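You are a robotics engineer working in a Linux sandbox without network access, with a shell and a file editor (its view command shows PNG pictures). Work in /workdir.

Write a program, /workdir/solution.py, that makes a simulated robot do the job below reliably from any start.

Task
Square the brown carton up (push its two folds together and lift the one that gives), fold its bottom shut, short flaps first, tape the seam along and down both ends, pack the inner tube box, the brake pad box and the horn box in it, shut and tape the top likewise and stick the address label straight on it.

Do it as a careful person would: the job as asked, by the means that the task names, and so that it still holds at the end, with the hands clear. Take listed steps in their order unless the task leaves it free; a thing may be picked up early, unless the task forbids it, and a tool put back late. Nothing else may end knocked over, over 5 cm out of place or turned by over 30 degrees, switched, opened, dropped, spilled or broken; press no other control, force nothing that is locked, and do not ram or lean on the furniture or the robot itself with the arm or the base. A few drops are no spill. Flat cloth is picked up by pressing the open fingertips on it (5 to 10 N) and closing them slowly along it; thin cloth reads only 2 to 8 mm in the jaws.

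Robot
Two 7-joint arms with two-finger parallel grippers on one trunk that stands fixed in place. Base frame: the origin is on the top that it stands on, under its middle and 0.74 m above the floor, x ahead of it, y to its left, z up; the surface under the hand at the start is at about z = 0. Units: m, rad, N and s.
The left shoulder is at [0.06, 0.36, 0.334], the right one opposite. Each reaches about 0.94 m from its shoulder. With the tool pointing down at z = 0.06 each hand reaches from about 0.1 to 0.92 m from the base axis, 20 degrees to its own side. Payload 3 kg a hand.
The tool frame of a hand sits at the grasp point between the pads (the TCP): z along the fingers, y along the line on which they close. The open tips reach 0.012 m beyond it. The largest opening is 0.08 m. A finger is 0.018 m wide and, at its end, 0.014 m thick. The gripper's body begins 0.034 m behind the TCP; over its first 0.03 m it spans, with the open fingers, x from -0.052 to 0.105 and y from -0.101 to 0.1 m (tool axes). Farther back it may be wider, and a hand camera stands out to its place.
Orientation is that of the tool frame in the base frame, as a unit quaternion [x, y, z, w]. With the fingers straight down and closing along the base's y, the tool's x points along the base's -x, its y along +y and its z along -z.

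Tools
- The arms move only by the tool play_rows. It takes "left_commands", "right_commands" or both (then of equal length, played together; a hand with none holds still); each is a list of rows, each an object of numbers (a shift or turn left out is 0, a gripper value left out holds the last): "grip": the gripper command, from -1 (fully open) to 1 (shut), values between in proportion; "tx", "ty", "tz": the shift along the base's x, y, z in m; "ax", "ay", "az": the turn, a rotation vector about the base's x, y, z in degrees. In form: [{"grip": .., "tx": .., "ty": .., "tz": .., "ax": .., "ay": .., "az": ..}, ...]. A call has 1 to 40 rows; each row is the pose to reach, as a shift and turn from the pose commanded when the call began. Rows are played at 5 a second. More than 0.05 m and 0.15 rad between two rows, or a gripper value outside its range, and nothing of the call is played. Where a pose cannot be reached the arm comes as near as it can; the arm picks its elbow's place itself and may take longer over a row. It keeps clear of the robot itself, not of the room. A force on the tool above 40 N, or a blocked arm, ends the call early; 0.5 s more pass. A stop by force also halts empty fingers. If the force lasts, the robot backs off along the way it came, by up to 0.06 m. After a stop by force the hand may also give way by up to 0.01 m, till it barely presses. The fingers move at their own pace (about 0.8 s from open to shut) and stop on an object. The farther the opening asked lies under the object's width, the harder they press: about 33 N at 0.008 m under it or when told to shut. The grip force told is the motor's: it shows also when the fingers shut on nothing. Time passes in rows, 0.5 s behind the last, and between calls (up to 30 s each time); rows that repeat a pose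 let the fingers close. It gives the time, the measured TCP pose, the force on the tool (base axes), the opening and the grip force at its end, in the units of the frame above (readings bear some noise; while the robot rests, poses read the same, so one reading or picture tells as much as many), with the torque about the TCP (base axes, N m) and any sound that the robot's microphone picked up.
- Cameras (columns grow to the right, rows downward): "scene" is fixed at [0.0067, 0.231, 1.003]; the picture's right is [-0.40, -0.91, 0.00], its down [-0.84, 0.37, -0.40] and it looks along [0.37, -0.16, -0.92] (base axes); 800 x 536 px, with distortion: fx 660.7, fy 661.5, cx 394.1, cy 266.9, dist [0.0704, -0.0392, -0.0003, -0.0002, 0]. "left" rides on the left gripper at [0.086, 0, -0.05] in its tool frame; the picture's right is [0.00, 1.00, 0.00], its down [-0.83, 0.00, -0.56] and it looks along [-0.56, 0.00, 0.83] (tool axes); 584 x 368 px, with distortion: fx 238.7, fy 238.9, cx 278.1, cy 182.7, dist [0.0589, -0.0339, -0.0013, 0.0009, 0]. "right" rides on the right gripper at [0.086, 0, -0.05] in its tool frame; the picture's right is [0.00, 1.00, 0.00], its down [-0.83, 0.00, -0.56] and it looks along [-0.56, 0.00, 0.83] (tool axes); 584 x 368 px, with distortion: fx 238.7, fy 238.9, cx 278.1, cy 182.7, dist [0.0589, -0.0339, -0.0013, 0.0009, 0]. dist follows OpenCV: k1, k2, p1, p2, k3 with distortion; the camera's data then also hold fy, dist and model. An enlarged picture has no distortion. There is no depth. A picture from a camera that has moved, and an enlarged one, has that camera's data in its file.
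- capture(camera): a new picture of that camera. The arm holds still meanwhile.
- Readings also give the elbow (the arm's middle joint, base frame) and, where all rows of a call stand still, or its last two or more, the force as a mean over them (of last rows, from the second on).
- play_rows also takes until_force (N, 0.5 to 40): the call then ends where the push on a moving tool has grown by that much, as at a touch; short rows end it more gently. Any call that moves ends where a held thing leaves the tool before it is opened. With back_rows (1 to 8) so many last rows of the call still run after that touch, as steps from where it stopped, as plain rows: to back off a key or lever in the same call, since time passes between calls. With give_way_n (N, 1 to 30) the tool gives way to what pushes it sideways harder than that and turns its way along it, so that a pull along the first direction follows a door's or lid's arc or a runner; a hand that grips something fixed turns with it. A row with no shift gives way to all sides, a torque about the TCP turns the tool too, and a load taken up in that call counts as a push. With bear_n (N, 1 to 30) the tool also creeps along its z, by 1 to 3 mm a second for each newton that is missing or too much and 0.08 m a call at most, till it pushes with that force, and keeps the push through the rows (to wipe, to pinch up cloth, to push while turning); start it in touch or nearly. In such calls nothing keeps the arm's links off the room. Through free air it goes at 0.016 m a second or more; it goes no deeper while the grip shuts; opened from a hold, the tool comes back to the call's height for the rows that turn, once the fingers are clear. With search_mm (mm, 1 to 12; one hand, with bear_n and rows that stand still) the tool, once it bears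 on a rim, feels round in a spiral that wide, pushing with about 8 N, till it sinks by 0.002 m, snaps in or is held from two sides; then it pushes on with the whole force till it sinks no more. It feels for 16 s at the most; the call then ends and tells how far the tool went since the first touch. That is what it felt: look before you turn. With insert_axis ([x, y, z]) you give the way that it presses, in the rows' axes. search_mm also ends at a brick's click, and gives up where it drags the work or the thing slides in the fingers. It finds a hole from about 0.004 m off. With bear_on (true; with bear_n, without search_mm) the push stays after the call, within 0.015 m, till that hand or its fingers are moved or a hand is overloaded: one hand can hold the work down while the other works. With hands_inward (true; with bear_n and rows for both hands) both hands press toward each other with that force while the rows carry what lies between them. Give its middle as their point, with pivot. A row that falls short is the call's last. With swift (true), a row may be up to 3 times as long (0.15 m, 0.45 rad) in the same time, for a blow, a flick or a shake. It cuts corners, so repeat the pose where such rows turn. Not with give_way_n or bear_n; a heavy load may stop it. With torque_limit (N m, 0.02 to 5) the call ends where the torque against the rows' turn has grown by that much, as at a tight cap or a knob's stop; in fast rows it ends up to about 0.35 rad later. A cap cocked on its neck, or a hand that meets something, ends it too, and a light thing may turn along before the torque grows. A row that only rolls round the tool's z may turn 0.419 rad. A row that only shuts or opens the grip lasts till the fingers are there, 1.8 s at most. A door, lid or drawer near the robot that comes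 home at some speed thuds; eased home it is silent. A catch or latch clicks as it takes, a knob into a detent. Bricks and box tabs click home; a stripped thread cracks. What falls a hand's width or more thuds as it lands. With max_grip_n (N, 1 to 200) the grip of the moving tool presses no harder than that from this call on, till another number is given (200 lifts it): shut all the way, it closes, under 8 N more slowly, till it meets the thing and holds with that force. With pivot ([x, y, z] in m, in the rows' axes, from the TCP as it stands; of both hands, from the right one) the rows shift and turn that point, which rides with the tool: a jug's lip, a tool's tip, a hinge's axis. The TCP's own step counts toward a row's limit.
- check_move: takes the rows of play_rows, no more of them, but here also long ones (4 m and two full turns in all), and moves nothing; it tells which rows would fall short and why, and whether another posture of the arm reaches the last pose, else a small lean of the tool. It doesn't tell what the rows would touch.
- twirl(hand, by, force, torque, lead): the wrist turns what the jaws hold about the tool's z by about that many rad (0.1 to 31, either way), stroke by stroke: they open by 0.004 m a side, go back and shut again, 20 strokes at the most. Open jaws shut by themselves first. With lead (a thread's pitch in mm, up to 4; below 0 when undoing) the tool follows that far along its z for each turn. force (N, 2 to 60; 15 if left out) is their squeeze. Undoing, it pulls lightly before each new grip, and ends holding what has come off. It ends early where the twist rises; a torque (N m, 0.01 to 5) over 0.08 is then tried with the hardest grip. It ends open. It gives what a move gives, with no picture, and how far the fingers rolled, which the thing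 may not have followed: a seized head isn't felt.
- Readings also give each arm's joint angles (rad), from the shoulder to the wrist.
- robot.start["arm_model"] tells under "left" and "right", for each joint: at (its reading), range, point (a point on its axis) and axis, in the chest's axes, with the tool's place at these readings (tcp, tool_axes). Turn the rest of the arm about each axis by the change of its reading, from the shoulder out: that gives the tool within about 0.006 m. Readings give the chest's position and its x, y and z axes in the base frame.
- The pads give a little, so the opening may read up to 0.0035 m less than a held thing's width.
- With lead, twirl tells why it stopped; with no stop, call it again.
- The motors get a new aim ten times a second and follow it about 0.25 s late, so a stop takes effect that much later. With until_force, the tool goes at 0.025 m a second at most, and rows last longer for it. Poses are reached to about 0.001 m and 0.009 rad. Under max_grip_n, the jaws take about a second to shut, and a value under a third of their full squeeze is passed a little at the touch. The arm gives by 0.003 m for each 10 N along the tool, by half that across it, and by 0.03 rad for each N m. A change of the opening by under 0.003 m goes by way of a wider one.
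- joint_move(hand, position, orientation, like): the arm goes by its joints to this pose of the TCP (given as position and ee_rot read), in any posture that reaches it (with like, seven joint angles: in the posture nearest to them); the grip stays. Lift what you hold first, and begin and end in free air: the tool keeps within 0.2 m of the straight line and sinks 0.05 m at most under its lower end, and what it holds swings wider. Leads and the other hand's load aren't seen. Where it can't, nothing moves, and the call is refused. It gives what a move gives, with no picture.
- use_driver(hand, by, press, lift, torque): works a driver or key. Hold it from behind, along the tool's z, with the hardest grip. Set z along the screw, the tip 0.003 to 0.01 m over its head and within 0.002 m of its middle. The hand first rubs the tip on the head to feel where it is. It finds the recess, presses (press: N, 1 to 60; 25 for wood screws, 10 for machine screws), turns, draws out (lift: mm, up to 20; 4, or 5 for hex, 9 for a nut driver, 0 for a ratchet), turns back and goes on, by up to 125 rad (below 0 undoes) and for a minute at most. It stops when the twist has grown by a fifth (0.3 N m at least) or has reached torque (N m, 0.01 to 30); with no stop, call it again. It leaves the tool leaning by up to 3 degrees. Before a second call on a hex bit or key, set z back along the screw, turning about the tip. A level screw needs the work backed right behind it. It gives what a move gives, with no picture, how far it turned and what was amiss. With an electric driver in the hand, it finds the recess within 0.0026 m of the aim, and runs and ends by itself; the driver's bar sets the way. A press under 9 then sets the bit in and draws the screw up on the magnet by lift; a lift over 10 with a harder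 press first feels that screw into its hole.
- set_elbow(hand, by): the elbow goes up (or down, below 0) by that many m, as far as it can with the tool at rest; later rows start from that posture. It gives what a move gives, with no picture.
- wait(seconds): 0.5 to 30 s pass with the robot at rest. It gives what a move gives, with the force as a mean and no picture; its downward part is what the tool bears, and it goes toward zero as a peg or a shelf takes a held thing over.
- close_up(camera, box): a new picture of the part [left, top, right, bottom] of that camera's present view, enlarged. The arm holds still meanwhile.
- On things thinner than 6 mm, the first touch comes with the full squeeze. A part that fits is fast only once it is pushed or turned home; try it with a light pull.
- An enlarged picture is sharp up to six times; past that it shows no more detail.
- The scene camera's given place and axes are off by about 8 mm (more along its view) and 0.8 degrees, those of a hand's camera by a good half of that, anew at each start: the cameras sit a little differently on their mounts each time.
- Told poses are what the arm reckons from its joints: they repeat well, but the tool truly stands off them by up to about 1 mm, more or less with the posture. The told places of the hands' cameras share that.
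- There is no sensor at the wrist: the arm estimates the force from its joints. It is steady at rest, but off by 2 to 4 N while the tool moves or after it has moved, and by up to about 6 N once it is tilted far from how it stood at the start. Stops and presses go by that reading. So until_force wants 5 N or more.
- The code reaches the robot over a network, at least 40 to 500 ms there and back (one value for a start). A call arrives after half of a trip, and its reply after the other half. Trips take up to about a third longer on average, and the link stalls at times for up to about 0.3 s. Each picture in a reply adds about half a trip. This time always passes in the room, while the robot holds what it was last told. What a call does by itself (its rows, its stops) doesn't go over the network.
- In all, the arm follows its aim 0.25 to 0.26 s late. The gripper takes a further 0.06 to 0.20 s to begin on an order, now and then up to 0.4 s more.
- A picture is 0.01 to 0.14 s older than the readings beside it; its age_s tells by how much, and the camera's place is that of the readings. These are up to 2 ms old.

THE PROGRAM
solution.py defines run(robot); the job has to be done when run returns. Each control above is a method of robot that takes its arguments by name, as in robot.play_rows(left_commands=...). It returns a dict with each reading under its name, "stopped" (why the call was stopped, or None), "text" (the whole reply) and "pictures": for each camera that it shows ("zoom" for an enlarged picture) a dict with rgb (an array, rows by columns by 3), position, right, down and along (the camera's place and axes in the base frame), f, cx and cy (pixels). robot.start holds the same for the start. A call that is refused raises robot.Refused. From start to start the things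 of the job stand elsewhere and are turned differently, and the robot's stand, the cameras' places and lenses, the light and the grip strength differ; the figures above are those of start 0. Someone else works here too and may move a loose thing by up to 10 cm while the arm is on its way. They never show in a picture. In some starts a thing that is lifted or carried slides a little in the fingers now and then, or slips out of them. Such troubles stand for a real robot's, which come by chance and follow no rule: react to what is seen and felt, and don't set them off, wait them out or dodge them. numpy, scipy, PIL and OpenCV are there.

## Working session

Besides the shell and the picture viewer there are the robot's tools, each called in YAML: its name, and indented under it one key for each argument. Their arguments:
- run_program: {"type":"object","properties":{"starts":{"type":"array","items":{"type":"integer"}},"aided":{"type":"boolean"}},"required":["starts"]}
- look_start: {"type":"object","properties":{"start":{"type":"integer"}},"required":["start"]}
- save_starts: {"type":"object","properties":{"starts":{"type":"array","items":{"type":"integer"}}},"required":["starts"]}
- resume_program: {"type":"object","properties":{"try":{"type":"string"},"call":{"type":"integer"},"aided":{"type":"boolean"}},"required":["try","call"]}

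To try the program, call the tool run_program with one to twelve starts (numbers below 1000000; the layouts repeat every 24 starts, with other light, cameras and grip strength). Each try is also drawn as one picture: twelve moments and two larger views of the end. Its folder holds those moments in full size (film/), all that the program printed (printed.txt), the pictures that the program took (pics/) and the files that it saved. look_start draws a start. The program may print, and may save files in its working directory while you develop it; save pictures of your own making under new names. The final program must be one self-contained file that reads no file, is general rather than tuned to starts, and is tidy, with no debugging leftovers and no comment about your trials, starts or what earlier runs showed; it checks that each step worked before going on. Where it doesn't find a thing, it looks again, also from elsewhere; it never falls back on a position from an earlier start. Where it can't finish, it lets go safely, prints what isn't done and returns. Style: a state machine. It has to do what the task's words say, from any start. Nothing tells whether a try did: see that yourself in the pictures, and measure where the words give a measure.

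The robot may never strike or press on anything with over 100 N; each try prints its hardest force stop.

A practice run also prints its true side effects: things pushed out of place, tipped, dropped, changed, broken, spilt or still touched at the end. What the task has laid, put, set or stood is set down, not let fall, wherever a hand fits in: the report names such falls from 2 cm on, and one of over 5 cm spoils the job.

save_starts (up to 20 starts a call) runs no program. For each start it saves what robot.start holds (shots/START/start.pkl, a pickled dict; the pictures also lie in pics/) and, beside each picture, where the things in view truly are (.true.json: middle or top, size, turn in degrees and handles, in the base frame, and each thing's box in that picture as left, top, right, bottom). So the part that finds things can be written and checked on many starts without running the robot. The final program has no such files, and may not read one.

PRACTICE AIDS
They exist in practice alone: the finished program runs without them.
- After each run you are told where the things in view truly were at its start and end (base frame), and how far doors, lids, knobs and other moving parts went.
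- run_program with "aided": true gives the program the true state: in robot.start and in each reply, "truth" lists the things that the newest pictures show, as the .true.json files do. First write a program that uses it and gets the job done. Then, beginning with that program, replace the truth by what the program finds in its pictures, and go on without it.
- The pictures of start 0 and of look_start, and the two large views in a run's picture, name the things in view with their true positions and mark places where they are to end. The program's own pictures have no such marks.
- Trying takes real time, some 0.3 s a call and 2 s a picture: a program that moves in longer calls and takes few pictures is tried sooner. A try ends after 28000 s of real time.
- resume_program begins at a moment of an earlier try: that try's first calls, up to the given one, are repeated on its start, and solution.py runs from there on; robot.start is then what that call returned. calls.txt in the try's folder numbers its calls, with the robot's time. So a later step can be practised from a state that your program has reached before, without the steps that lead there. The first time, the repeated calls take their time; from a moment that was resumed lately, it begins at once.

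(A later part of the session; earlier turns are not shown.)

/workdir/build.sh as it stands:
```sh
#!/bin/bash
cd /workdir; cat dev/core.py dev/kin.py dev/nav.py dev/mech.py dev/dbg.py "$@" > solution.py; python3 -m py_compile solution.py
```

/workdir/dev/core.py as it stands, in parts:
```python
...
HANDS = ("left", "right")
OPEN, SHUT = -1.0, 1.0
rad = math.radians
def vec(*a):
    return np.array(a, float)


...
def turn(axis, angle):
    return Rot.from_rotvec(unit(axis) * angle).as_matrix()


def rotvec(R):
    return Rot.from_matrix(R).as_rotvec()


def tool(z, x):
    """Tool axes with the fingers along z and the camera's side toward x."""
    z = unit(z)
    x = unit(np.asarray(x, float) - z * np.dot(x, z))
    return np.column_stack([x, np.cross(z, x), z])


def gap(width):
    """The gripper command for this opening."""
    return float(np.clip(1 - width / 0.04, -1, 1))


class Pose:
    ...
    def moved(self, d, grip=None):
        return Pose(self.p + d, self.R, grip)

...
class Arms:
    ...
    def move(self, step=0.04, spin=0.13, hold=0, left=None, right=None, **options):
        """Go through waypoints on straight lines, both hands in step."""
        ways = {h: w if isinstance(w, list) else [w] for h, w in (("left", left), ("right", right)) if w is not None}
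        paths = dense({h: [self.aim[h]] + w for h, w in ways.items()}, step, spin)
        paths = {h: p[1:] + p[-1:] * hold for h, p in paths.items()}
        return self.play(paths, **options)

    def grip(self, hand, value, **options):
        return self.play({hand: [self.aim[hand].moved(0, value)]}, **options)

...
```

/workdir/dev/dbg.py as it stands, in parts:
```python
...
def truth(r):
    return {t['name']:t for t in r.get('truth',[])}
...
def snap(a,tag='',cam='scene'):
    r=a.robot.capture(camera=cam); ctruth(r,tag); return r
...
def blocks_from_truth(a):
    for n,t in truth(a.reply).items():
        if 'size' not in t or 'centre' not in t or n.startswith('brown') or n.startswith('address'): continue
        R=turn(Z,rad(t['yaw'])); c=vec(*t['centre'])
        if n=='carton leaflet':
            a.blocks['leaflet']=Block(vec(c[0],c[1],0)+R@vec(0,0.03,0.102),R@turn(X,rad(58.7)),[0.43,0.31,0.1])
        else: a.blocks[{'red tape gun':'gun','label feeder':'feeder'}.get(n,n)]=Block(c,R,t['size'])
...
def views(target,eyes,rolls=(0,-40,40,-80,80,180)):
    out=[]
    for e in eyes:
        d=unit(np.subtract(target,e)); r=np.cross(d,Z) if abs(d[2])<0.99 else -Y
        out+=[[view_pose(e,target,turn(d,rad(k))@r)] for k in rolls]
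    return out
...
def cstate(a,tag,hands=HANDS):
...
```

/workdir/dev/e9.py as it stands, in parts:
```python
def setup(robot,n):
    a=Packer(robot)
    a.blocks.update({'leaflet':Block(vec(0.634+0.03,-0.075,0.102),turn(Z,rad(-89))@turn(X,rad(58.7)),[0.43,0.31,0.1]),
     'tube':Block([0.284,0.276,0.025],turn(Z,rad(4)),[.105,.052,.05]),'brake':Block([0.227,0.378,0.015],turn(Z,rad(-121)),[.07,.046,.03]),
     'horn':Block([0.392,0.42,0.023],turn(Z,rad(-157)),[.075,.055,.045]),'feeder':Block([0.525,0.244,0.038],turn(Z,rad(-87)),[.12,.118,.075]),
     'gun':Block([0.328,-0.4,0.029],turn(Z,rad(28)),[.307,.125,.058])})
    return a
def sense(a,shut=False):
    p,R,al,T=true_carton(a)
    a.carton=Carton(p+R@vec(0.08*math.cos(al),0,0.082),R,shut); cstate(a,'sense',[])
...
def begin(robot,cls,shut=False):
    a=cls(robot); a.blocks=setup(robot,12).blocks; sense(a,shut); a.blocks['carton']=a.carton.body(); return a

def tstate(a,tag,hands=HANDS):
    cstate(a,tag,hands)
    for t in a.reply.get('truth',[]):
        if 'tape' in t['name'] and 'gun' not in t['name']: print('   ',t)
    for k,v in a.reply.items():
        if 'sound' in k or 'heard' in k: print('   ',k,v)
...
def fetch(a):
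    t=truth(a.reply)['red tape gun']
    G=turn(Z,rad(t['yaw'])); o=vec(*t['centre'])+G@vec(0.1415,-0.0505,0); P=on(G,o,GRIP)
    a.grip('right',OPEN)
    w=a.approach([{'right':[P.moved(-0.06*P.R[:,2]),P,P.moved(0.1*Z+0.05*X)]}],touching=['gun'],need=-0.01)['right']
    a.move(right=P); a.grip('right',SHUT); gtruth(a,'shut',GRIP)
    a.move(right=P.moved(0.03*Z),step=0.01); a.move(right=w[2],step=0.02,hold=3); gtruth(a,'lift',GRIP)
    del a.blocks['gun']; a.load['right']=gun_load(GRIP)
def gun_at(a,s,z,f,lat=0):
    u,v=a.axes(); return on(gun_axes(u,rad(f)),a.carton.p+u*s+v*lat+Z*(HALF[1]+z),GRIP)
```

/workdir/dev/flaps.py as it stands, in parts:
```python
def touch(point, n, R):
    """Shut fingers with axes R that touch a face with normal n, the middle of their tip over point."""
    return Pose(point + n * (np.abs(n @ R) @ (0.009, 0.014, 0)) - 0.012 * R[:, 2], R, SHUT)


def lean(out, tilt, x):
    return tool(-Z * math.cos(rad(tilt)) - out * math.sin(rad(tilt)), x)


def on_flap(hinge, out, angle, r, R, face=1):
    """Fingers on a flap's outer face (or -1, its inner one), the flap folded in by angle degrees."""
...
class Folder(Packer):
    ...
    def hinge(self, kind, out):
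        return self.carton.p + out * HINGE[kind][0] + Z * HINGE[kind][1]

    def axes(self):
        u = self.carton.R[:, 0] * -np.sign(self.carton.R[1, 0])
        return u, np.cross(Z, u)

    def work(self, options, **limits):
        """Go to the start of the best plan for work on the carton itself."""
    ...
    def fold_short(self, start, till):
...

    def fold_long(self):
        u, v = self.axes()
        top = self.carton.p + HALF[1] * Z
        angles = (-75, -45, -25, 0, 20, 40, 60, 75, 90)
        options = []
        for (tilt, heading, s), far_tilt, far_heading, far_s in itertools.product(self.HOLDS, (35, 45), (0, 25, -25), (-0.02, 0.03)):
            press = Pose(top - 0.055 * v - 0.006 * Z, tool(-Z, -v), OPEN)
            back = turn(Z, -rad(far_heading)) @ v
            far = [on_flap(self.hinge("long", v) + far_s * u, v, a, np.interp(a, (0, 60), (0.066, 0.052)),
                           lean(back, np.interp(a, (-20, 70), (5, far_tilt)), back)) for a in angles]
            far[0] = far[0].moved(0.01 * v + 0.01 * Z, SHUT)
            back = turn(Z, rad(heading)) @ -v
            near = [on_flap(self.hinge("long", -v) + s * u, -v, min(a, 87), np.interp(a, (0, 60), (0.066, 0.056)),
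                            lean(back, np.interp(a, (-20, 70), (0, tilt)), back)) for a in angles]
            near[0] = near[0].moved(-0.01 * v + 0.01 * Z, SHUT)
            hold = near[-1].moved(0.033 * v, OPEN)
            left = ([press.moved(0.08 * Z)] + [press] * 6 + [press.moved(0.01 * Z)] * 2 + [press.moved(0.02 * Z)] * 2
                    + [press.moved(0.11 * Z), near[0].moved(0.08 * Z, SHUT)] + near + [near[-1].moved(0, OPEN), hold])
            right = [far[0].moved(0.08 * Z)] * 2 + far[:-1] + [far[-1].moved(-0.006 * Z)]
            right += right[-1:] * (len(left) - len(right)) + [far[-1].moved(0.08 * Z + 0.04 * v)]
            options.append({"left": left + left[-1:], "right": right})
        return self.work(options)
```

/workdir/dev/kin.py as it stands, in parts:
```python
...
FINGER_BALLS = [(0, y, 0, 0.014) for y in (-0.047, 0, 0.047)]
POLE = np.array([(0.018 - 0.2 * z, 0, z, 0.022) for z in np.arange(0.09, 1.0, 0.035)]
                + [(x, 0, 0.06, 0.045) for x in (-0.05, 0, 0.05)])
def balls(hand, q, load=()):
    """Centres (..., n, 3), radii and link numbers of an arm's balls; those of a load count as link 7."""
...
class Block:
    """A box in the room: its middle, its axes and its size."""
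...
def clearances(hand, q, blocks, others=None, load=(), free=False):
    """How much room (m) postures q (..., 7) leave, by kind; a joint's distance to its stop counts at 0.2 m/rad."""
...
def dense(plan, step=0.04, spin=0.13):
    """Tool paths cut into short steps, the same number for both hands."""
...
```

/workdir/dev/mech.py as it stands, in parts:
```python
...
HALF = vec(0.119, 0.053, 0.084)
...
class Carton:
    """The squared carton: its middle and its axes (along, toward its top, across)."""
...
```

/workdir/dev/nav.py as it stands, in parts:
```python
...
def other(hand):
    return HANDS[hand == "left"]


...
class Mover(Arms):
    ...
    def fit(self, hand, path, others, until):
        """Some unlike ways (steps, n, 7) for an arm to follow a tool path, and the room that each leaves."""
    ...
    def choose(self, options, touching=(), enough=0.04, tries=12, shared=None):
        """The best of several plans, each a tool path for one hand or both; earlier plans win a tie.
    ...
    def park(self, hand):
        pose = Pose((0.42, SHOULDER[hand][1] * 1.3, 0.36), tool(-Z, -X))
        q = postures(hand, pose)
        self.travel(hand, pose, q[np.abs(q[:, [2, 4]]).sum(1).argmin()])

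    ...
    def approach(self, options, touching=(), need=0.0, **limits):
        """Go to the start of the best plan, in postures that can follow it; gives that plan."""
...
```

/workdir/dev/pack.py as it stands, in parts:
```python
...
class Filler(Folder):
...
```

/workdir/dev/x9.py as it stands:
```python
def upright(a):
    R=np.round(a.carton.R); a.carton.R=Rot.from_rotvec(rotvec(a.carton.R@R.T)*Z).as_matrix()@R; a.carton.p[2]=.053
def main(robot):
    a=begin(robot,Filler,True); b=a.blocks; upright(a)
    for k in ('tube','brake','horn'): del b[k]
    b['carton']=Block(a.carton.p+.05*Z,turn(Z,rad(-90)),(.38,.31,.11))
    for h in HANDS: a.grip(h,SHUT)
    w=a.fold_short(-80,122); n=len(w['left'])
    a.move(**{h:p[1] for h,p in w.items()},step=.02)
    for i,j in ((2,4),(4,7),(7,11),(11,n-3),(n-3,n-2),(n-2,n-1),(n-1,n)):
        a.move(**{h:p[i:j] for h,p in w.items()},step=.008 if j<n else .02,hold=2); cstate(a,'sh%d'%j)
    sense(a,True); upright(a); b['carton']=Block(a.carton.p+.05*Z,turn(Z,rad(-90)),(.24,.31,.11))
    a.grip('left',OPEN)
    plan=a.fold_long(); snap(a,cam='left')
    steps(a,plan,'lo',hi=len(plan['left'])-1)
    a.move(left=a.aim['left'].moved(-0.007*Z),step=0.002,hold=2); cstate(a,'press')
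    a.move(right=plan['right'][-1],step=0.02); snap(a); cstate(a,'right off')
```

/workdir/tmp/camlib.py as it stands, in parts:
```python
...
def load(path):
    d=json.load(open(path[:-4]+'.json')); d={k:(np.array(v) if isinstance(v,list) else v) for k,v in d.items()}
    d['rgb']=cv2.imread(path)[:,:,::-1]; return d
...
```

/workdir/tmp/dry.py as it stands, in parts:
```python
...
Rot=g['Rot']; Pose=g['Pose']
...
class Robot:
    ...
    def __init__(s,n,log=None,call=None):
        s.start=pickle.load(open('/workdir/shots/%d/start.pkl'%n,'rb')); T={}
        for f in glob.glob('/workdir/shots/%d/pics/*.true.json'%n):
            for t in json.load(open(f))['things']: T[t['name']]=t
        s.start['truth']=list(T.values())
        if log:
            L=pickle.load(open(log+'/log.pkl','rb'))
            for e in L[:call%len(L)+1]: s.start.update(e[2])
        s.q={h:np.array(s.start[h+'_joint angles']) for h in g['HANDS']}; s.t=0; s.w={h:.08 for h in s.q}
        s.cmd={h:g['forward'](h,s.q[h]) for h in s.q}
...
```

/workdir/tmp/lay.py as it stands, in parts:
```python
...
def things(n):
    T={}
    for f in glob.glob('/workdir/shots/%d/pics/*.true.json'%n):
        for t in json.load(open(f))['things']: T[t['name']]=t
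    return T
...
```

```bash
cd /workdir && cat > tmp/s18.py <<'E'
import sys; sys.path.insert(0,'/workdir/tmp')
from dry import *
globals().update(g)
a=begin(Robot(12,'runs/036_start12',-1),Filler,True); b=a.blocks
for k in ('tube','brake','horn','gun','feeder'): del b[k]
R=np.round(a.carton.R); u,v=-Y,X
def study(x,y):
    a.carton=Carton((x,y,.053),R,True); b['carton']=Block(a.carton.p-.02*Z,R,2*HALF); top=a.carton.p+HALF[1]*Z
    angles=(-75,-45,-25,0,20,40,60,75,90); out=[]
    for tilt,heading,s,cam,t0 in itertools.product((10,25),(30,-30,50,-50,90,-90),(.055,),(1,-1),(0,-15)):
        back=turn(Z,rad(heading))@-v
        Rf=(lambda t:lean(back,t,cam*back)) if abs(heading)<90 else (lambda t:lean(-v,t,cam*u))
        near=[on_flap(a.hinge('long',-v)+s*u,-v,min(k,87),np.interp(k,(0,60),(.066,.056)),Rf(np.interp(k,(-20,70),(t0,tilt)))) for k in angles]
        path=dense({'left':[near[0].moved(.08*Z)]+near+[near[-1].moved(.033*v)]})['left']
        tr,room=a.fit('left',path,None,0)
        if tr is None: continue
        i=room.argmax(); r=clearances('left',tr[:,i],b); k=min(r,key=lambda n:r[n].min())
        out.append((int(1e3*room[i]),tilt,heading,cam,t0,k[:4]))
    print(x,y,sorted(out,reverse=True)[:7])
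for x,y in ((.275,-.07),(.275,-.03),(.275,0),(.275,.03),(.275,.06)): study(x,y)
E
time python3 tmp/s18.py
```

```text
sense t=661 c=[278 -73 52] yaw-90.6 up+1:0 al=88 rT=-59 solution.py:19: RuntimeWarning: invalid value encountered in divide
  return v / np.linalg.norm(v)
Traceback (most recent call last):
  File "/workdir/tmp/s18.py", line 20, in <module>
    for x,y in ((.275,-.07),(.275,-.03),(.275,0),(.275,.03),(.275,.06)): study(x,y)
                                                                         ~~~~~^^^^^
  File "/workdir/tmp/s18.py", line 14, in study
    path=dense({'left':[near[0].moved(.08*Z)]+near+[near[-1].moved(.033*v)]})['left']
         ~~~~~^^^^^^^^^^^^^^^^^^^^^^^^^^^^^^^^^^^^^^^^^^^^^^^^^^^^^^^^^^^^^^^
  File "solution.py", line 350, in dense
    n = max(1, math.ceil(n - 1e-6))
               ~~~~~~~~~^^^^^^^^^^
ValueError: cannot convert float NaN to integer

real	0m0.793s
user	0m0.817s
sys	0m0.112s
```

```bash
cd /workdir && sed -i 's/(1,-1),(0,-15))/(1,-1),(0,-8))/' tmp/s18.py && time python3 tmp/s18.py
```

```text
sense t=661 c=[278 -73 52] yaw-90.6 up+1:0 al=88 rT=-59 
0.275 -0.07 [(73, 25, -30, -1, -8, 'self'), (72, 10, 90, -1, -8, 'self'), (72, 10, -90, -1, -8, 'self'), (70, 10, 90, -1, 0, 'self'), (70, 10, -30, -1, -8, 'self'), (70, 10, -90, -1, 0, 'self'), (69, 25, -30, -1, 0, 'pole')]
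0.275 -0.03 [(73, 25, -30, -1, -8, 'pole'), (70, 10, -30, -1, -8, 'self'), (61, 25, -50, -1, -8, 'self'), (58, 10, -50, -1, -8, 'self'), (57, 25, -30, -1, 0, 'pole'), (57, 10, -30, -1, 0, 'pole'), (49, 25, 90, -1, -8, 'pole')]
0.275 0 [(56, 25, -30, -1, -8, 'pole'), (56, 10, -30, -1, -8, 'pole'), (47, 25, -50, -1, -8, 'pole'), (47, 10, -50, -1, -8, 'pole'), (42, 25, -30, -1, 0, 'pole'), (42, 10, -30, -1, 0, 'pole'), (28, 10, 30, 1, -8, 'self')]
0.275 0.03 [(46, 25, -30, -1, -8, 'pole'), (46, 10, -30, -1, -8, 'pole'), (28, 10, 30, 1, -8, 'pole'), (27, 25, -50, -1, -8, 'pole'), (27, 10, 30, 1, 0, 'self'), (27, 10, -50, -1, -8, 'pole'), (26, 25, -50, 1, 0, 'pole')]
0.275 0.06 [(37, 10, -50, 1, -8, 'pole'), (33, 25, 30, -1, -8, 'pole'), (33, 10, 30, -1, -8, 'pole'), (28, 25, -30, -1, -8, 'pole'), (28, 25, -50, 1, -8, 'self'), (28, 10, -30, -1, -8, 'pole'), (26, 25, 50, 1, -8, 'self')]
real	0m5.830s
user	0m5.465s
sys	0m0.556s
```

```bash
cd /workdir && python3 - <<'E'
s=open('dev/flaps.py').read()
b=s.index("    def fold_long")
s=s[:b]+'''    def long_arc(self, out, along, back, tilt, camera):
        angles = (-75, -45, -25, 0, 20, 40, 60, 75, 88)
        arc = [on_flap(self.hinge("long", out) + along * self.axes()[0], out, a, np.interp(a, (0, 60), (0.066, 0.054)),
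                       lean(back, np.interp(a, (-20, 70), (-4, tilt)), camera * back)) for a in angles]
        arc[0] = arc[0].moved(0.01 * out + 0.01 * Z, SHUT)
        return [arc[0].moved(0.08 * Z, SHUT)] + arc

    def far_flap(self):
        u, v = self.axes()
        options = []
        for x, tilt, heading, along in itertools.product((-v,), (40, 50), (0, -25, 25), (-0.04, -0.06)):
            press = Pose(self.carton.p + (HALF[1] - 0.006) * Z - 0.055 * v, tool(-Z, x), OPEN)
            far = self.long_arc(v, along, turn(Z, rad(heading)) @ v, tilt, 1)
            left = [press.moved(0.09 * Z, OPEN)] + [press] * 6 + [press.moved(0.01 * Z)] * 2 + [press.moved(0.02 * Z)] * 2
            options.append({"left": left + [press.moved(0.11 * Z)], "right": far[:1] + far[:-1] + [far[-1].moved(-0.008 * Z)]})
        return self.work(options, enough=0.024)

    def near_flap(self):
        u, v = self.axes()
        options = []
        for tilt, heading, along, camera in ((10, -30, 0.065, -1), (20, -35, 0.07, -1), (25, 30, 0.055, -1), (10, 30, 0.055, -1),
                                             (25, 30, 0.055, 1), (10, 30, 0.055, 1), (10, -50, 0.07, 1), (25, 50, 0.06, 1)):
            near = self.long_arc(-v, along, turn(Z, rad(heading)) @ -v, tilt, camera)
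            options.append({"left": near + [near[-1].moved(0, OPEN), near[-1].moved(0.033 * v, OPEN)]})
        return self.work(options, enough=0.024)
'''
open('dev/flaps.py','w').write(s)
E
cat > tmp/s19.py <<'E'
import sys; sys.path.insert(0,'/workdir/tmp')
from dry import *
globals().update(g)
for x,y in ((.275,-.07),(.275,-.03),(.275,0),(.275,.03),(.275,.06)):
    r=Robot(12,'runs/036_start12',-1); a=Filler(r); b=a.blocks; b['leaflet']=setup(r,12).blocks['leaflet']
    a.carton=Carton((x,y,.053),np.array([[0,0,-1],[-1,0,0],[0,1,0.]]),True); b['carton']=Block(a.carton.p+.05*Z,turn(Z,rad(-90)),(.24,.31,.11)); print(x,y)
    try:
        w=a.far_flap(); a.move(**{h:p[1:] for h,p in w.items()})
        w=a.near_flap(); a.move(**{h:p[1:] for h,p in w.items()})
    except Trouble as e: print(e)
E
./build.sh dev/flaps.py dev/pack.py dev/e9.py dev/x9.py; time python3 tmp/s19.py
```

```text
0.275 -0.07
approach #10 14 apart 48 arms 14 |l pole 30@5/22 self 57@21/22 hand at carton 48 |r self 29@8/22 joints 68@19/22 hand at carton 24
approach #5 24 apart 1000 |l other arm 24@0/14 self 25@0/14 hand at carton 65
0.275 -0.03
approach #10 20 apart 48 arms 20 |l self 57@20/22 pole 66@3/22 hand at carton 48 |r self 27@8/22 joints 34@18/22 hand at carton 24
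approach #2 22 apart 1000 |l pole 22@2/14 other arm 24@13/14 hand at carton 55
0.275 0
approach #10 21 apart 48 arms 21 |l self 54@17/22 joints 61@18/22 hand at carton 48 |r self 27@8/22 joints 52@20/22 hand at carton 24
approach #4 24 apart 1000 |l pole 25@2/14 self 25@7/14 hand at carton 40
0.275 0.03
approach #10 14 apart 48 arms 14 |l joints 50@17/22 self 51@4/22 hand at carton 48 |r self 29@8/22 carton 79@18/22 hand at carton 24
approach #4 24 apart 1000 |l self 25@7/14 pole 27@2/14 hand at carton 40
0.275 0.06
approach #8 14 apart 29 arms 14 |l joints 27@3/22 self 54@10/22 hand at carton 48 |r self 30@19/22 joints 31@19/22 hand at carton 24
approach #4 -6 apart 1000 |l other arm -6@13/14 pole 2@2/14 hand at carton 40
real	0m9.987s
user	0m9.707s
sys	0m0.383s
```

```bash
cd /workdir && cat > dev/x9.py <<'E'
def upright(a):
    R=np.round(a.carton.R); a.carton.R=Rot.from_rotvec(rotvec(a.carton.R@R.T)*Z).as_matrix()@R; a.carton.p[2]=.053
def tape(a):
    L=0.131; u,v=a.axes(); top=a.carton.p+HALF[1]*Z
    W=[gun_at(a,*w) for w in [(-L-0.03,0.06,95),(-L-0.02,-0.05,95),(-L+.006,-0.05,95),(-L+.006,0,95),(-L+.002,.01,95),(-.119,.009,92),(-0.08,0.007,92),
       (-.04,.007,88),(0,.007,80),(.04,.007,68),(.08,.007,55),(.105,.007,44),
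       (.119,.008,38),(.13,.008,34),(.137,.002,30),(.137,-.012,28),(.127,-.012,28),(.127,-.055,28),(.127,-.055,48),(.13,-.055,56),(.16,-.055,56),(.18,.03,56)]]
    a.approach([{'right':W}],need=-0.015,shared=7)
    a.move(right=W[1],step=.02,hold=1); a.move(right=W[2],step=.005,hold=3); tstate(a,'stick')
    a.move(right=W[3:7],step=.008,hold=2); tstate(a,'over')
    a.move(left=[a.aim['left'].moved(0.03*Z),a.aim['left'].moved(0.09*Z)],step=0.02,hold=1); tstate(a,'left off')
    a.park('left')
    a.move(right=W[7:12],step=.01,spin=.05,hold=2); tstate(a,'top',['right'])
    opts=[]
    for t,x in itertools.product((0,15),(u,-u)):
        P=touch(top-0.06*u,Z,lean(-u,t,x)); opts.append({'left':[P.moved(0.07*Z,OPEN),P.moved(-0.004*Z,OPEN)]})
    w=a.work(opts)['left']; a.move(left=[w[1].moved(0.01*Z),w[1].moved(0)],step=0.01,hold=2); tstate(a,'hold')
    a.move(right=W[12:17],step=.006,spin=.05,hold=1); tstate(a,'corner')
    a.move(right=W[17],step=.008,hold=1); tstate(a,'down')
    a.move(right=W[18:20],step=.008,spin=.04,hold=1); tstate(a,'cut')
    a.move(right=W[20:],left=a.aim['left'].moved(.08*Z),step=.02); tstate(a,'away')
def main(robot):
    a=begin(robot,Filler,True); b=a.blocks; upright(a)
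    for k in ('tube','brake','horn'): del b[k]
    b['carton']=Block(a.carton.p+.05*Z,turn(Z,rad(-90)),(.38,.31,.11))
    for h in HANDS: a.grip(h,SHUT)
    w=a.fold_short(-80,122); n=len(w['left'])
    a.move(**{h:p[1] for h,p in w.items()},step=.02)
    for i,j in ((2,4),(4,7),(7,11),(11,n-2),(n-2,n-1),(n-1,n)):
        a.move(**{h:p[i:j] for h,p in w.items()},step=.008 if j<n else .02,hold=2); cstate(a,'sh%d'%j)
    sense(a,True); upright(a); b['carton']=Block(a.carton.p+.05*Z,turn(Z,rad(-90)),(.24,.31,.11))
    a.grip('left',OPEN)
    w=a.far_flap(); snap(a,cam='left')
    for i,j in ((1,2),(2,7),(7,10),(10,11),(11,12)):
        a.move(**{h:p[i:j] for h,p in w.items()},step=.01,hold=2); cstate(a,'far%d'%j)
    a.grip('left',SHUT); w=a.near_flap()['left']
    for i,j in ((1,2),(2,10),(10,12)):
        a.move(left=w[i:j],step=.01,hold=2); cstate(a,'near%d'%j)
    a.move(left=a.aim['left'].moved(-0.008*Z),step=0.003,hold=2); cstate(a,'press')
    a.move(right=a.aim['right'].moved(.08*Z+.04*X),step=0.02); snap(a); cstate(a,'right off')
    sense(a,True); upright(a); b['carton']=Block(a.carton.p-0.04*Z,a.carton.R,[.238,.186,.168])
    a.approach([{'right':w} for w in views([.33,-.4,.03],[(.42,-.4,.35),(.45,-.35,.35)])]); a.reply['truth']=snap(a,cam='right')['truth']
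    if 'red tape gun' not in truth(a.reply): a.reply['truth']=[dict(name='red tape gun',centre=[.328,-.4,.029],yaw=28)]
    fetch(a); tape(a); snap(a)
E
./build.sh dev/flaps.py dev/pack.py dev/e9.py dev/x9.py && time python3 tmp/dry.py 12 runs/036_start12 -1 2>&1 | cut -c1-200 | grep  'approach\|CRASH\|SHORT\|REF'
```

```text
approach #4 24 apart 55 arms 38 |l joints 62@3/20 self 79@19/20 hand at carton 16 |r joints 24@3/20 self 28@2/20 hand at carton 16
approach #10 14 apart 48 arms 14 |l pole 33@4/22 self 57@21/22 hand at carton 48 |r self 29@8/22 joints 29@19/22 hand at carton 24
approach #5 23 apart 1000 |l other arm 23@0/14 self 25@0/14 hand at carton 65
approach #0 40 apart 1000 |r wall 67@0/1 self 67@0/1 hand at leaflet 170
approach #0 6 apart 1000 |r joints 7@0/6 other arm 11@2/6 hand at gun 2
approach #0 7 apart 1000 |r other arm -92@17/37 self 35@27/37 hand at table 57
approach #1 40 apart 1000 |l other arm 58@2/3 self 77@1/3 hand at carton 62
real	0m4.389s
user	0m4.366s
sys	0m0.215s
```

resume_program:
  try: "036_start12"
  call: 331
  aided: true

```text
start 12: the program ran to its end; ended at 723 s after 32 calls; force stops 1, the hardest at 47 N; side effects: pc carton front top is still touched; picture: runs/037_start12/film.png
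truly, at the start (base frame, m): brown carton middle [0.371, 0.019, 0.002], turned -94.0 degrees; inner tube box middle [0.284, 0.276, 0.025], turned 4.0 degrees; brown carton inside top [0.327, 0.022, 0.084], turned -94.0 degrees; brake pad box middle [0.227, 0.378, 0.015], turned -121.0 degrees; horn box middle [0.392, 0.42, 0.023], turned -157.0 degrees; address label middle [0.499, 0.243, 0.075], turned -87.0 degrees; carton leaflet middle [0.634, -0.075, 0.133], turned -89.0 degrees; brown carton front top flap middle [0.462, 0.014, 0.002], turned to 0.0 degrees (shut 90.0, open 0.0); brown carton left top flap middle [0.461, 0.049, 0.008], turned to 0.0 degrees (shut 90.0, open 0.0); brown carton back top flap middle [0.452, -0.146, 0.011], turned to 0.0 degrees (shut 90.0, open 0.0); brown carton left wall middle [0.373, 0.054, 0.008], turned to 2.0 degrees (shut 90.0, open 0.0); brown carton back wall middle [0.361, -0.14, 0.011], turned to 178.0 degrees (shut 90.0, open 0.0); label feeder middle [0.525, 0.244, 0.038], turned -87.0 degrees; brown carton left bottom flap middle [0.286, 0.06, 0.008], turned to 0.0 degrees (shut 90.0, open 0.0); brown carton front bottom flap middle [0.28, 0.025, 0.002], turned to 0.0 degrees (shut 90.0, open 0.0); brown carton back bottom flap middle [0.27, -0.134, 0.011], turned to 0.0 degrees (shut 90.0, open 0.0)
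truly, at the end (base frame, m): brown carton middle [0.35, -0.094, 0.052], turned -88.0 degrees; inner tube box middle [0.257, -0.037, 0.032], turned 4.0 degrees; brown carton inside top [0.268, -0.097, 0.008], turned -88.0 degrees; brake pad box middle [0.263, -0.116, 0.02], turned -177.0 degrees; horn box middle [0.263, -0.175, 0.03], turned 2.0 degrees; address label middle [0.499, 0.243, 0.075], turned -87.0 degrees; brown carton left top flap middle [0.267, -0.024, 0.099], turned to 90.0 degrees (shut 90.0, open 0.0); brown carton front top flap middle [0.309, -0.095, 0.103], turned to 90.3 degrees (shut 90.0, open 0.0); brown carton left wall middle [0.264, 0.017, 0.052], turned to 87.7 degrees (shut 90.0, open 0.0); brown carton left bottom flap middle [0.267, -0.024, 0.005], turned to 89.7 degrees (shut 90.0, open 0.0); brown carton front bottom flap middle [0.309, -0.095, 0.002], turned to 90.0 degrees (shut 90.0, open 0.0); brown carton right top flap middle [0.27, -0.176, 0.099], turned to 90.0 degrees (shut 90.0, open 0.0); brown carton back wall middle [0.187, -0.106, 0.052], turned to 92.3 degrees (shut 90.0, open 0.0); brown carton back bottom flap middle [0.227, -0.105, 0.002], turned to 90.0 degrees (shut 90.0, open 0.0); brown carton back top flap middle [0.154, -0.108, 0.128], turned to -53.1 degrees (shut 90.0, open 0.0); brown carton right bottom flap middle [0.27, -0.176, 0.005], turned to 89.7 degrees (shut 90.0, open 0.0)
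truly, parts that move: brown carton front top flap turns from 90 (shut) to 0 (open) degrees: 0 at the start, -103.7 to 90.3 on the way, 90.3 at the end; brown carton left top flap turns from 90 (shut) to 0 (open) degrees: 0 at the start, -123.5 to 120.2 on the way, 90 at the end; brown carton back top flap turns from 90 (shut) to 0 (open) degrees: 0 at the start, -104.4 to 0.1 on the way, -53.1 at the end; brown carton left wall turns from 90 (shut) to 0 (open) degrees: 2 at the start, 2 to 87.7 on the way, 87.7 at the end; brown carton back wall turns from 90 (shut) to 0 (open) degrees: 178 at the start, 92.3 to 178 on the way, 92.3 at the end; brown carton left bottom flap turns from 90 (shut) to 0 (open) degrees: 0 at the start, 0 to 89.8 on the way, 89.7 at the end; brown carton front bottom flap turns from 90 (shut) to 0 (open) degrees: 0 at the start, 0 to 90.1 on the way, 90 at the end; brown carton back bottom flap turns from 90 (shut) to 0 (open) degrees: 0 at the start, 0 to 90 on the way, 90 at the end
89.9 up+1:0 al=88 bT=-54 fT=-53 lB=90 lT=-42 rB=90 rT=-21 
sh7 t=677 Fl=[1 0 1] Fr=[1 1 0] c=[269 -87 52] yaw-90.1 up+1:0 al=88 bT=-53 fB=90 fT=-53 lB=90 lT=2 rB=90 rT=26 stopped in row 10 (left hand): the force on the tool passed 
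sh11 t=680 Fl=[-1 -6 9] Fr=[0 4 6] c=[269 -87 52] yaw-90.2 up+1:0 al=88 bT=-53 fB=90 fT=-74 lB=90 lT=82 rB=90 rT=86 
sh14 t=682 Fl=[-1 1 14] Fr=[ 0 -1 12] c=[269 -87 52] yaw-90.2 up+1:0 al=88 bB=90 fB=90 fT=-101 lB=90 lT=120 rB=90 rT=107 
sh15 t=684 Fl=[ 0 -3 4] Fr=[1 4 1] c=[269 -87 52] yaw-90.2 up+1:0 al=88 bT=-53 fB=90 fT=-77 lB=90 lT=86 rB=90 rT=88 
sh16 t=686 Fl=[ 0 -2 -1] Fr=[ 0 2 -1] c=[269 -87 52] yaw-90.2 up+1:0 al=88 bT=-53 fB=90 fT=-55 lB=90 lT=61 rB=90 rT=52 
sense t=686 c=[269 -87 52] yaw-90.2 up+1:0 al=88 bT=-53 fB=90 fT=-55 lB=90 lT=61 rB=90 rT=52 
approach #10 14 apart 48 arms 14 |l pole 28@4/22 self 56@21/22 hand at carton 48 |r self 29@8/22 joints 38@19/22 hand at carton 24
 C[0.351, -0.084, 0.052] yaw-90.0 tilt90 sz[0.23, 0.101, 0.004] btf=-53 ftf=-55 rtf=52 ltf=61 bw=92 lw=87 bBf=90 rw=87 rBf=89 lBf=89
far2 t=704 Fl=[-2 2 5] Fr=[1 0 2] c=[ 269 -100  52] yaw-88.1 up+1:0 al=88 bB=90 bT=-53 fB=90 fT=-55 lB=90 lT=105 rB=90 rT=95 
far7 t=710 Fl=[-3 1 4] Fr=[2 0 2] c=[ 268 -100  52] yaw-87.9 up+1:0 al=88 bB=90 bT=-53 fB=90 fT=16 lB=90 lT=105 rB=90 rT=95 
far10 t=713 Fl=[-1 -2 0] Fr=[2 1 5] c=[ 268 -100  52] yaw-87.9 up+1:0 al=88 bB=90 bT=-53 fB=90 fT=69 lB=90 lT=89 rB=90 rT=88 
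far11 t=715 Fl=[ 0 -2 0] Fr=[ 2 0 14] c=[ 268 -100  52] yaw-87.9 up+1:0 al=88 bB=90 bT=-53 fB=90 fT=90 lB=90 lT=90 rB=90 rT=90 
far12 t=718 Fl=[ 0 -1 0] Fr=[ 1 1 14] c=[ 268 -100  52] yaw-87.9 up+1:0 al=88 bB=90 bT=-53 fB=90 fT=90 lB=90 lT=90 rB=90 rT=90 
approach #5 7 apart 1000 |l other arm 7@0/14 pole 20@2/14 hand at carton 65
REFUSED left [-0.264 -0.469  1.503  2.428  0.646  0.857  0.771] [-0.141 -0.202  1.659  2.385  0.394  0.745  1.752] [ 0.214 -0.087  0.21 ] [ 0.08  -0.138  0.213] it found no way there; nothing moved
REFUSED left [-0.166 -0.497  1.375  2.409  0.623  0.935  0.78 ] [-0.141 -0.202  1.659  2.385  0.394  0.745  1.752] [ 0.215 -0.086  0.24 ] [ 0.08  -0.138  0.213] it found no way there; nothing moved
REFUSED left [-0.096 -0.531  1.274  2.375  0.606  1.023  0.785] [-0.141 -0.202  1.659  2.385  0.394  0.745  1.752] [ 0.213 -0.087  0.271] [ 0.08  -0.138  0.213] it found no way there; nothing moved
CRASH Trouble('the left arm cannot get there') [('main', 946), ('near_flap', 847), ('work', 785), ('enter', 516), ('travel', 502)]
```

```bash
cd /workdir && head -6 runs/037_start12/printed.txt | cut -c1-260; cat tmp/lg.py; python3 - <<'E'
import pickle,numpy as np
L=pickle.load(open('/workdir/runs/037_start12/log.pkl','rb'))
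for i,(n,k,r) in enumerate(L[:16]):
    print(i,n,r.get('left_position'),r.get('left_wrist_force'),r.get('right_position'),r.get('right_wrist_force'),r.get('stopped'))
E
```

```text
sense t=658 c=[277 -73 52] yaw-90.6 up+1:0 al=88 rT=-59 
approach #4 24 apart 55 arms 38 |l joints 62@3/20 self 79@19/20 hand at carton 16 |r joints 24@3/20 self 27@2/20 hand at carton 16
sh4 t=674 Fl=[1 4 4] Fr=[0 0 1] c=[270 -83 52] yaw-89.9 up+1:0 al=88 bT=-54 fT=-53 lB=90 lT=-42 rB=90 rT=-21 
sh7 t=677 Fl=[1 0 1] Fr=[1 1 0] c=[269 -87 52] yaw-90.1 up+1:0 al=88 bT=-53 fB=90 fT=-53 lB=90 lT=2 rB=90 rT=26 stopped in row 10 (left hand): the force on the tool passed 
sh11 t=680 Fl=[-1 -6 9] Fr=[0 4 6] c=[269 -87 52] yaw-90.2 up+1:0 al=88 bT=-53 fB=90 fT=-74 lB=90 lT=82 rB=90 rT=86 
sh14 t=682 Fl=[-1 1 14] Fr=[ 0 -1 12] c=[269 -87 52] yaw-90.2 up+1:0 al=88 bB=90 fB=90 fT=-101 lB=90 lT=120 rB=90 rT=107 
import pickle,sys,numpy as np
np.set_printoptions(precision=3,suppress=True,linewidth=200)
L=pickle.load(open('/workdir/runs/%s/log.pkl'%sys.argv[1],'rb')); h=sys.argv[4] if len(sys.argv)>4 else 'right'
for i,(n,k,r) in list(enumerate(L))[int(sys.argv[2]):int(sys.argv[3])]:
    if h+'_position' not in r: continue
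    g=[(t['centre'],t['yaw'],t.get('tilt')) for t in r.get('truth',[]) if len(sys.argv)>5 and sys.argv[5] in t['name']]
    print(i,n,k.get('hand',''),'t%.1f'%r['clock'],np.array(r[h+'_position']),'F',r[h+'_wrist_force'],'M',r[h+'_moment'],'w',r[h+'_width'],r[h+'_grip_force'],r.get('heard',''),(r['stopped'] or '')[:250],g)
0 start [0.4197, 0.4678, 0.3599] [-1.1, -0.5, -0.6] [0.4204, -0.4683, 0.3602] [-1.3, 2.2, 1.4] None
1 capture None None None None None
2 play_rows [0.4198, 0.4677, 0.3598] [-1.1, -0.5, -0.6] [0.4204, -0.4684, 0.3602] [-1.2, 2.2, 1.4] None
3 play_rows [0.4198, 0.4677, 0.3598] [-1.1, -0.4, -0.5] [0.4204, -0.4684, 0.3602] [-0.7, 2.1, 1.7] None
4 joint_move [0.4198, 0.4677, 0.3598] [-1.2, -0.4, -0.4] [0.4204, -0.4684, 0.3602] [-0.6, 2.1, 1.7] None
5 joint_move [0.4198, 0.4677, 0.3598] [-1.1, -0.6, 0.3] [0.2862, -0.2775, 0.1688] [0.0, 3.5, 0.4] None
6 joint_move [0.2897, 0.1311, 0.1683] [0.4, -0.9, 0.0] [0.2862, -0.2777, 0.1689] [0.0, 3.7, -0.6] None
7 play_rows [0.2901, 0.1344, 0.0978] [0.2, 10.5, 2.9] [0.2879, -0.281, 0.0994] [-0.3, -13.0, 6.3] None
8 play_rows [0.2788, 0.0988, 0.1617] [1.3, 3.9, 4.5] [0.274, -0.2448, 0.1609] [0.5, 0.1, 1.1] None
9 play_rows [0.2808, 0.0386, 0.1797] [0.7, 0.3, 1.2] [0.2823, -0.1896, 0.1665] [1.2, 0.9, 0.2] stopped in row 10 (left hand): the force on the tool passed its limit at 47 N (the readings are from after the stop); the commanded pose is now the measured one
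10 play_rows [0.2838, 0.0052, 0.1216] [-0.6, -6.5, 8.6] [0.2817, -0.1532, 0.1206] [-0.4, 4.3, 6.0] None
11 play_rows [0.2841, 0.0062, 0.1066] [-1.1, 0.6, 14.1] [0.2825, -0.1529, 0.1041] [-0.1, -0.8, 12.1] None
12 play_rows [0.2831, 0.0063, 0.12] [-0.3, -3.1, 4.1] [0.2816, -0.1537, 0.1195] [0.7, 3.8, 0.6] None
13 play_rows [0.2825, 0.0077, 0.2488] [-0.5, -2.2, -0.9] [0.2803, -0.1545, 0.2494] [0.5, 2.1, -0.9] None
14 capture None None None None None
15 play_rows [0.2825, 0.0077, 0.2487] [-0.3, -1.9, -1.0] [0.2803, -0.1546, 0.2493] [0.2, 2.0, -0.6] None
```

View /workdir/runs/037_start12/film.png

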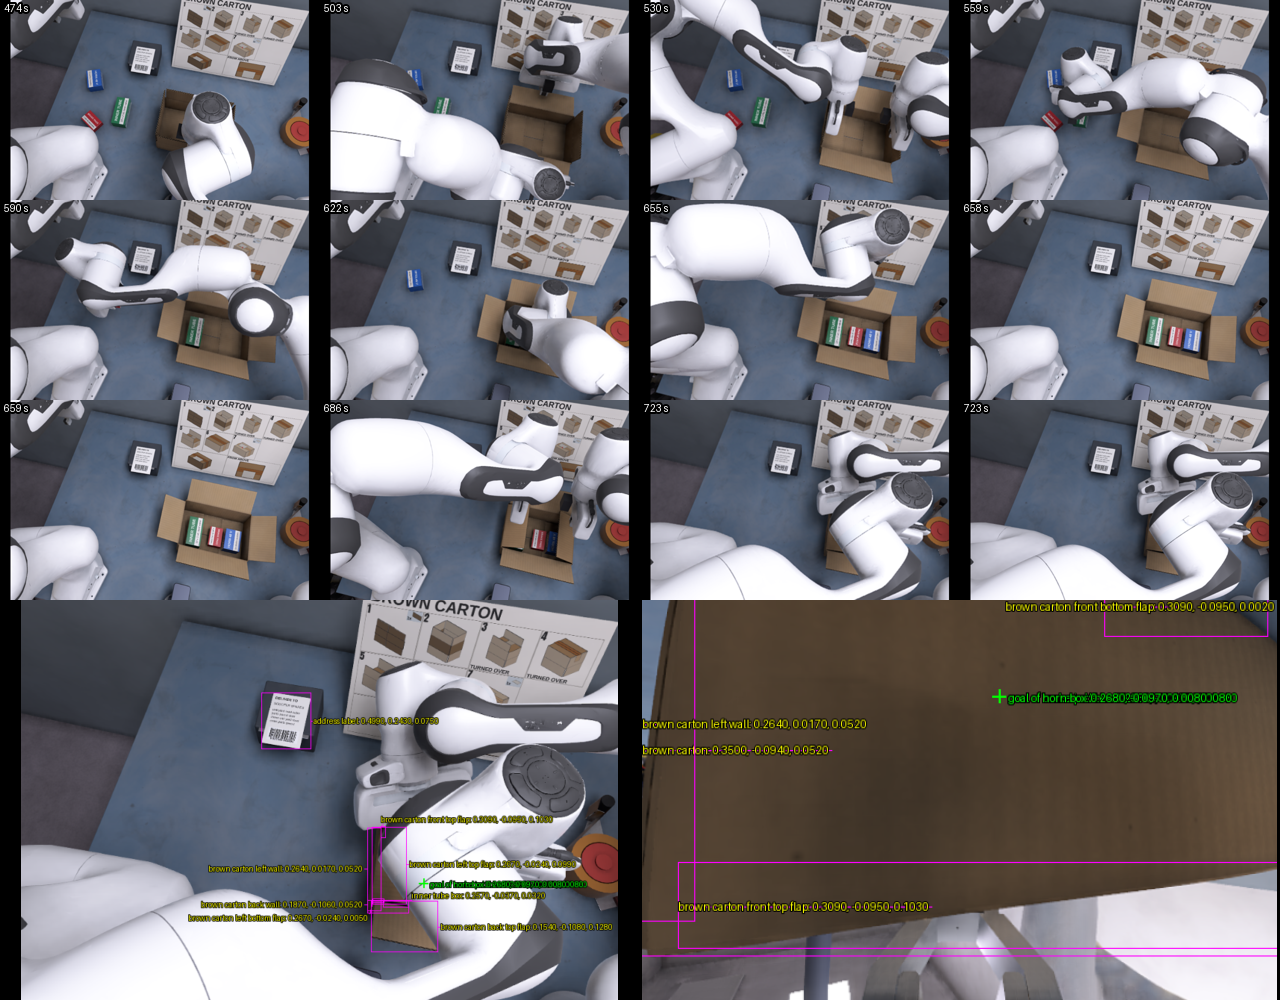

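```bash
cd /workdir && cat > tmp/s20.py <<'E'
import sys; sys.path.insert(0,'/workdir/tmp')
from dry import *
globals().update(g)
import os
ok=[]
for run in sorted(glob.glob('/workdir/runs/*/log.pkl')):
    L=pickle.load(open(run,'rb')); last=None
    for n,k,r in L:
        if n=='joint_move':
            h=k['hand']; q=np.array(r[h+'_joint angles']); o=other(h); oth=balls(o,np.array(r[o+'_joint angles']),FINGER_BALLS)[:2]
            c=clearances(h,q,{},oth,FINGER_BALLS); ok.append([c['pole'],c['other arm'],c['self']])
ok=np.array(ok); print(len(ok)); print(np.round(np.sort(ok,0)[:8].T*1e3))
L=pickle.load(open('/workdir/runs/037_start12/log.pkl','rb')); r=L[-1][2]
oth=balls('right',np.array(r['right_joint angles']),FINGER_BALLS)[:2]
def rep(h,qa,qb,oth):
    Q=np.linspace(qa,qb,6); c=clearances(h,Q,{},oth,FINGER_BALLS); print({k:np.round(v*1e3).astype(int).tolist() for k,v in c.items() if k in('pole','self','other arm')})
    cc,rr,kk=balls(h,np.array(qb)); d=np.linalg.norm(cc[:,None]-POLE[:,:3],axis=-1)-rr[:,None]-POLE[:,3]; i,j=np.unravel_index(d.argmin(),d.shape); print(' pole: link',kk[i],cc[i],POLE[j])
    d=np.linalg.norm(cc[:,None]-oth[0],axis=-1)-rr[:,None]-oth[1]; i,j=np.unravel_index(d.argmin(),d.shape); print(' other: link',kk[i],cc[i],oth[0][j],d.min())
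rep('left',[-0.096,-0.531,1.274,2.375,0.606,1.023,0.785],[-0.141,-0.202,1.659,2.385,0.394,0.745,1.752],oth)
L=pickle.load(open('/workdir/runs/036_start12/log.pkl','rb'))
for n,k,r in L:
    if 'left_position' in r and np.abs(np.array(r['left_joint angles'])-[-0.967,0.154,2.358,2.525,-0.471,0.747,1.749]).max()<.005: oth=balls('right',np.array(r['right_joint angles']),FINGER_BALLS)[:2]
rep('left',[-0.967,0.154,2.358,2.525,-0.471,0.747,1.749],[-0.328,0.189,2.037,2.393,-0.641,0.858,0.91],oth)
E
python3 tmp/s20.py; grep -h REFUSED runs/*/printed.txt | cut -c1-220
```

```text
REFUSED it found no way there; nothing moved
REFUSED it found no way there; nothing moved
REFUSED it found no way there; nothing moved
REFUSED it found no way there; nothing moved
REFUSED it found no way there; nothing moved
REFUSED left [-0.967  0.154  2.358  2.525 -0.471  0.747  1.749] [-0.328  0.189  2.037  2.393 -0.641  0.858  0.91 ] [ 0.16  -0.083  0.218] [ 0.035 -0.133  0.256] it found no way there; nothing moved
REFUSED left [-0.264 -0.469  1.503  2.428  0.646  0.857  0.771] [-0.141 -0.202  1.659  2.385  0.394  0.745  1.752] [ 0.214 -0.087  0.21 ] [ 0.08  -0.138  0.213] it found no way there; nothing moved
REFUSED left [-0.166 -0.497  1.375  2.409  0.623  0.935  0.78 ] [-0.141 -0.202  1.659  2.385  0.394  0.745  1.752] [ 0.215 -0.086  0.24 ] [ 0.08  -0.138  0.213] it found no way there; nothing moved
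REFUSED left [-0.096 -0.531  1.274  2.375  0.606  1.023  0.785] [-0.141 -0.202  1.659  2.385  0.394  0.745  1.752] [ 0.213 -0.087  0.271] [ 0.08  -0.138  0.213] it found no way there; nothing movedTraceback (most recent call last):
  File "/workdir/tmp/s20.py", line 8, in <module>
    for n,k,r in L:
        ^^^^^
ValueError: too many values to unpack (expected 3)
```

```bash
cd /workdir && sed -i "s/    L=pickle.load(open(run,'rb')); last=None/    L=pickle.load(open(run,'rb'))\n    if not isinstance(L,list) or len(L[0])!=3: continue/" tmp/s20.py && python3 tmp/s20.py
```

```text
113
[[ 28.  41.  54.  54.  64.  72.  79.  81.]
 [ -7.  14.  17.  21.  34.  35.  36.  36.]
 [-12. -12.  25.  25.  26.  26.  26.  27.]]
{'self': [57, 48, 38, 30, 26, 25], 'pole': [81, 79, 76, 74, 73, 55], 'other arm': [63, 67, 51, 35, 20, 7]}
 pole: link 6 [ 0.043 -0.065  0.268] [-0.035  0.     0.265  0.022]
 other: link 6 [ 0.127 -0.206  0.303] [ 0.087 -0.306  0.334] 0.017237578350385974
{'self': [25, 25, 29, 35, 43, 52], 'pole': [77, 54, 35, 21, 11, 3], 'other arm': [60, 71, 53, 44, 33, 44]}
 pole: link 6 [-0.012 -0.039  0.3  ] [-0.042  0.     0.3    0.022]
 other: link 6 [-0.037 -0.195  0.373] [ 0.01  -0.327  0.334] 0.05392928965890334
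```

```bash
cd /workdir
cat > tmp/s21.py <<'E'
import sys; sys.path.insert(0,'/workdir/tmp')
from dry import *
from lay import things
globals().update(g)
for n in range(24):
    T=things(n); t=T.get('address label')
    if not t or 'label feeder' not in T: continue
    r=Robot(n); a=Filler(r); a.reply['truth']=[T[k] for k in ('label feeder','carton leaflet')]; blocks_from_truth(a)
    a.blocks['carton']=Block((.275,-.02,.053),np.eye(3),(.168,.238,.106)); a.park('left'); a.park('right')
    f=turn(Z,rad(t['yaw']))@Y; end=vec(*t['centre'])-.057*f; s='%2d %s %4d '%(n,np.round(end[:2],2),t['yaw']+90)
    for h in HANDS:
        s+=' |'+h[0]
        for th in (35,45,55,65):
            d=f*math.cos(rad(th))-Z*math.sin(rad(th)); opts=[]
            for c in (1,-1):
                R=tool(d,c*np.cross(Z,f)); P=Pose(end+.016*f-.012*d,R,gap(.016)); opts.append({h:[P.moved(-.03*f+.03*Z,P.grip),P.moved(-.03*f,P.grip),P,P.moved(.08*Z,P.grip)]})
            s+=' %4.0f'%(1e3*a.choose(opts,['feeder'])[0])
    print(s)
E
time python3 tmp/s21.py; grep -n "capture" runs/035_start12/calls.txt | head -20 | tr '\n' ' '
```

```text
 0 [0.37 0.27]   -1  |l -1000    2   22    8 |r  -22  -17    7   40
 1 [0.46 0.19]   18  |l   27   40   40   40 |r   27   40   40   40
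 2 [0.43 0.2 ]   13  |l   35   40   40   40 |r   40   40   40   40
 3 [0.41 0.23]    1  |l   16   30   40   33 |r   23   31   40   40
 4 [0.4 0.2]   27  |l    0    0   22   40 |r    0    0   22   40
 5 [0.38 0.34]   -8  |l -1000 -1000   -7   13 |r -1000    7   21   32
 6 [0.32 0.24]    0  |l -1000 -1000  -12   -4 |r -1000 -1000 -1000    7
 7 [0.45 0.19]   16  |l   27   40   40   40 |r   27   40   40   40
 8 [0.4  0.26]   -6  |l   -1    1   18   25 |r   -1    7   34   40
 9 [0.42 0.31]  -22  |l    7   20   33   32 |r   19   25   35   21
10 [0.42 0.47]  -13  |l   40   40   40   40 |r -1000 -1000 -1000 -1000
11 [0.43 0.43]    1  |l   -3   17   36   40 |r -1000 -1000 -1000 -1000
12 [0.44 0.24]    3  |l   39   40   40   40 |r   40   40   40   40
13 [0.42 0.25]   15  |l   40   40   40   38 |r   40   40   40   40
14 [0.45 0.35]    1  |l -1000   15   40   40 |r   34   31   27   -2
15 [0.45 0.3 ]   -8  |l -1000   17   40   40 |r   40   39   40   15
16 [0.41 0.23]    2  |l   22   34   40   36 |r   29   37   40   40
17 [0.37 0.47]  -15  |l   15   19   27   12 |r -1000 -1000 -1000 -1000
19 [0.44 0.22]   15  |l   33   40   40   40 |r   40   40   40   40
20 [0.38 0.47]  -13  |l   17   19   30   16 |r -1000 -1000 -1000 -1000
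21 [0.44 0.3 ]  -33  |l   36   40   40   40 |r -200   38   22  -10
22 [0.44 0.27]  -13  |l -1000   17   40   40 |r   40   40   40   39
23 [0.43 0.43]    1  |l   -1   14   31   40 |r -1000 -1000 -1000 -1000
6:6 11.6 s capture 19:19 35.4 s capture 26:26 48.4 s capture 34:34 64.4 s capture 35:35 64.8 s capture 47:47 93.8 s capture 48:48 94.2 s capture 66:66 130.8 s capture 77:77 151.1 s capture 82:82 158.9 s capture 83:83 159.2 s capture 93:93 199.9 s capture 119:119 254.4 s capture 120:120 254.8 s capture 122:122 259.1 s capture 133:133 281.3 s capture 141:141 295.4 s capture 146:146 304.6 s capture 147:147 305.0 s capture 148:148 305.4 s capture 
real	0m5.337s
user	0m5.177s
sys	0m0.228s
```

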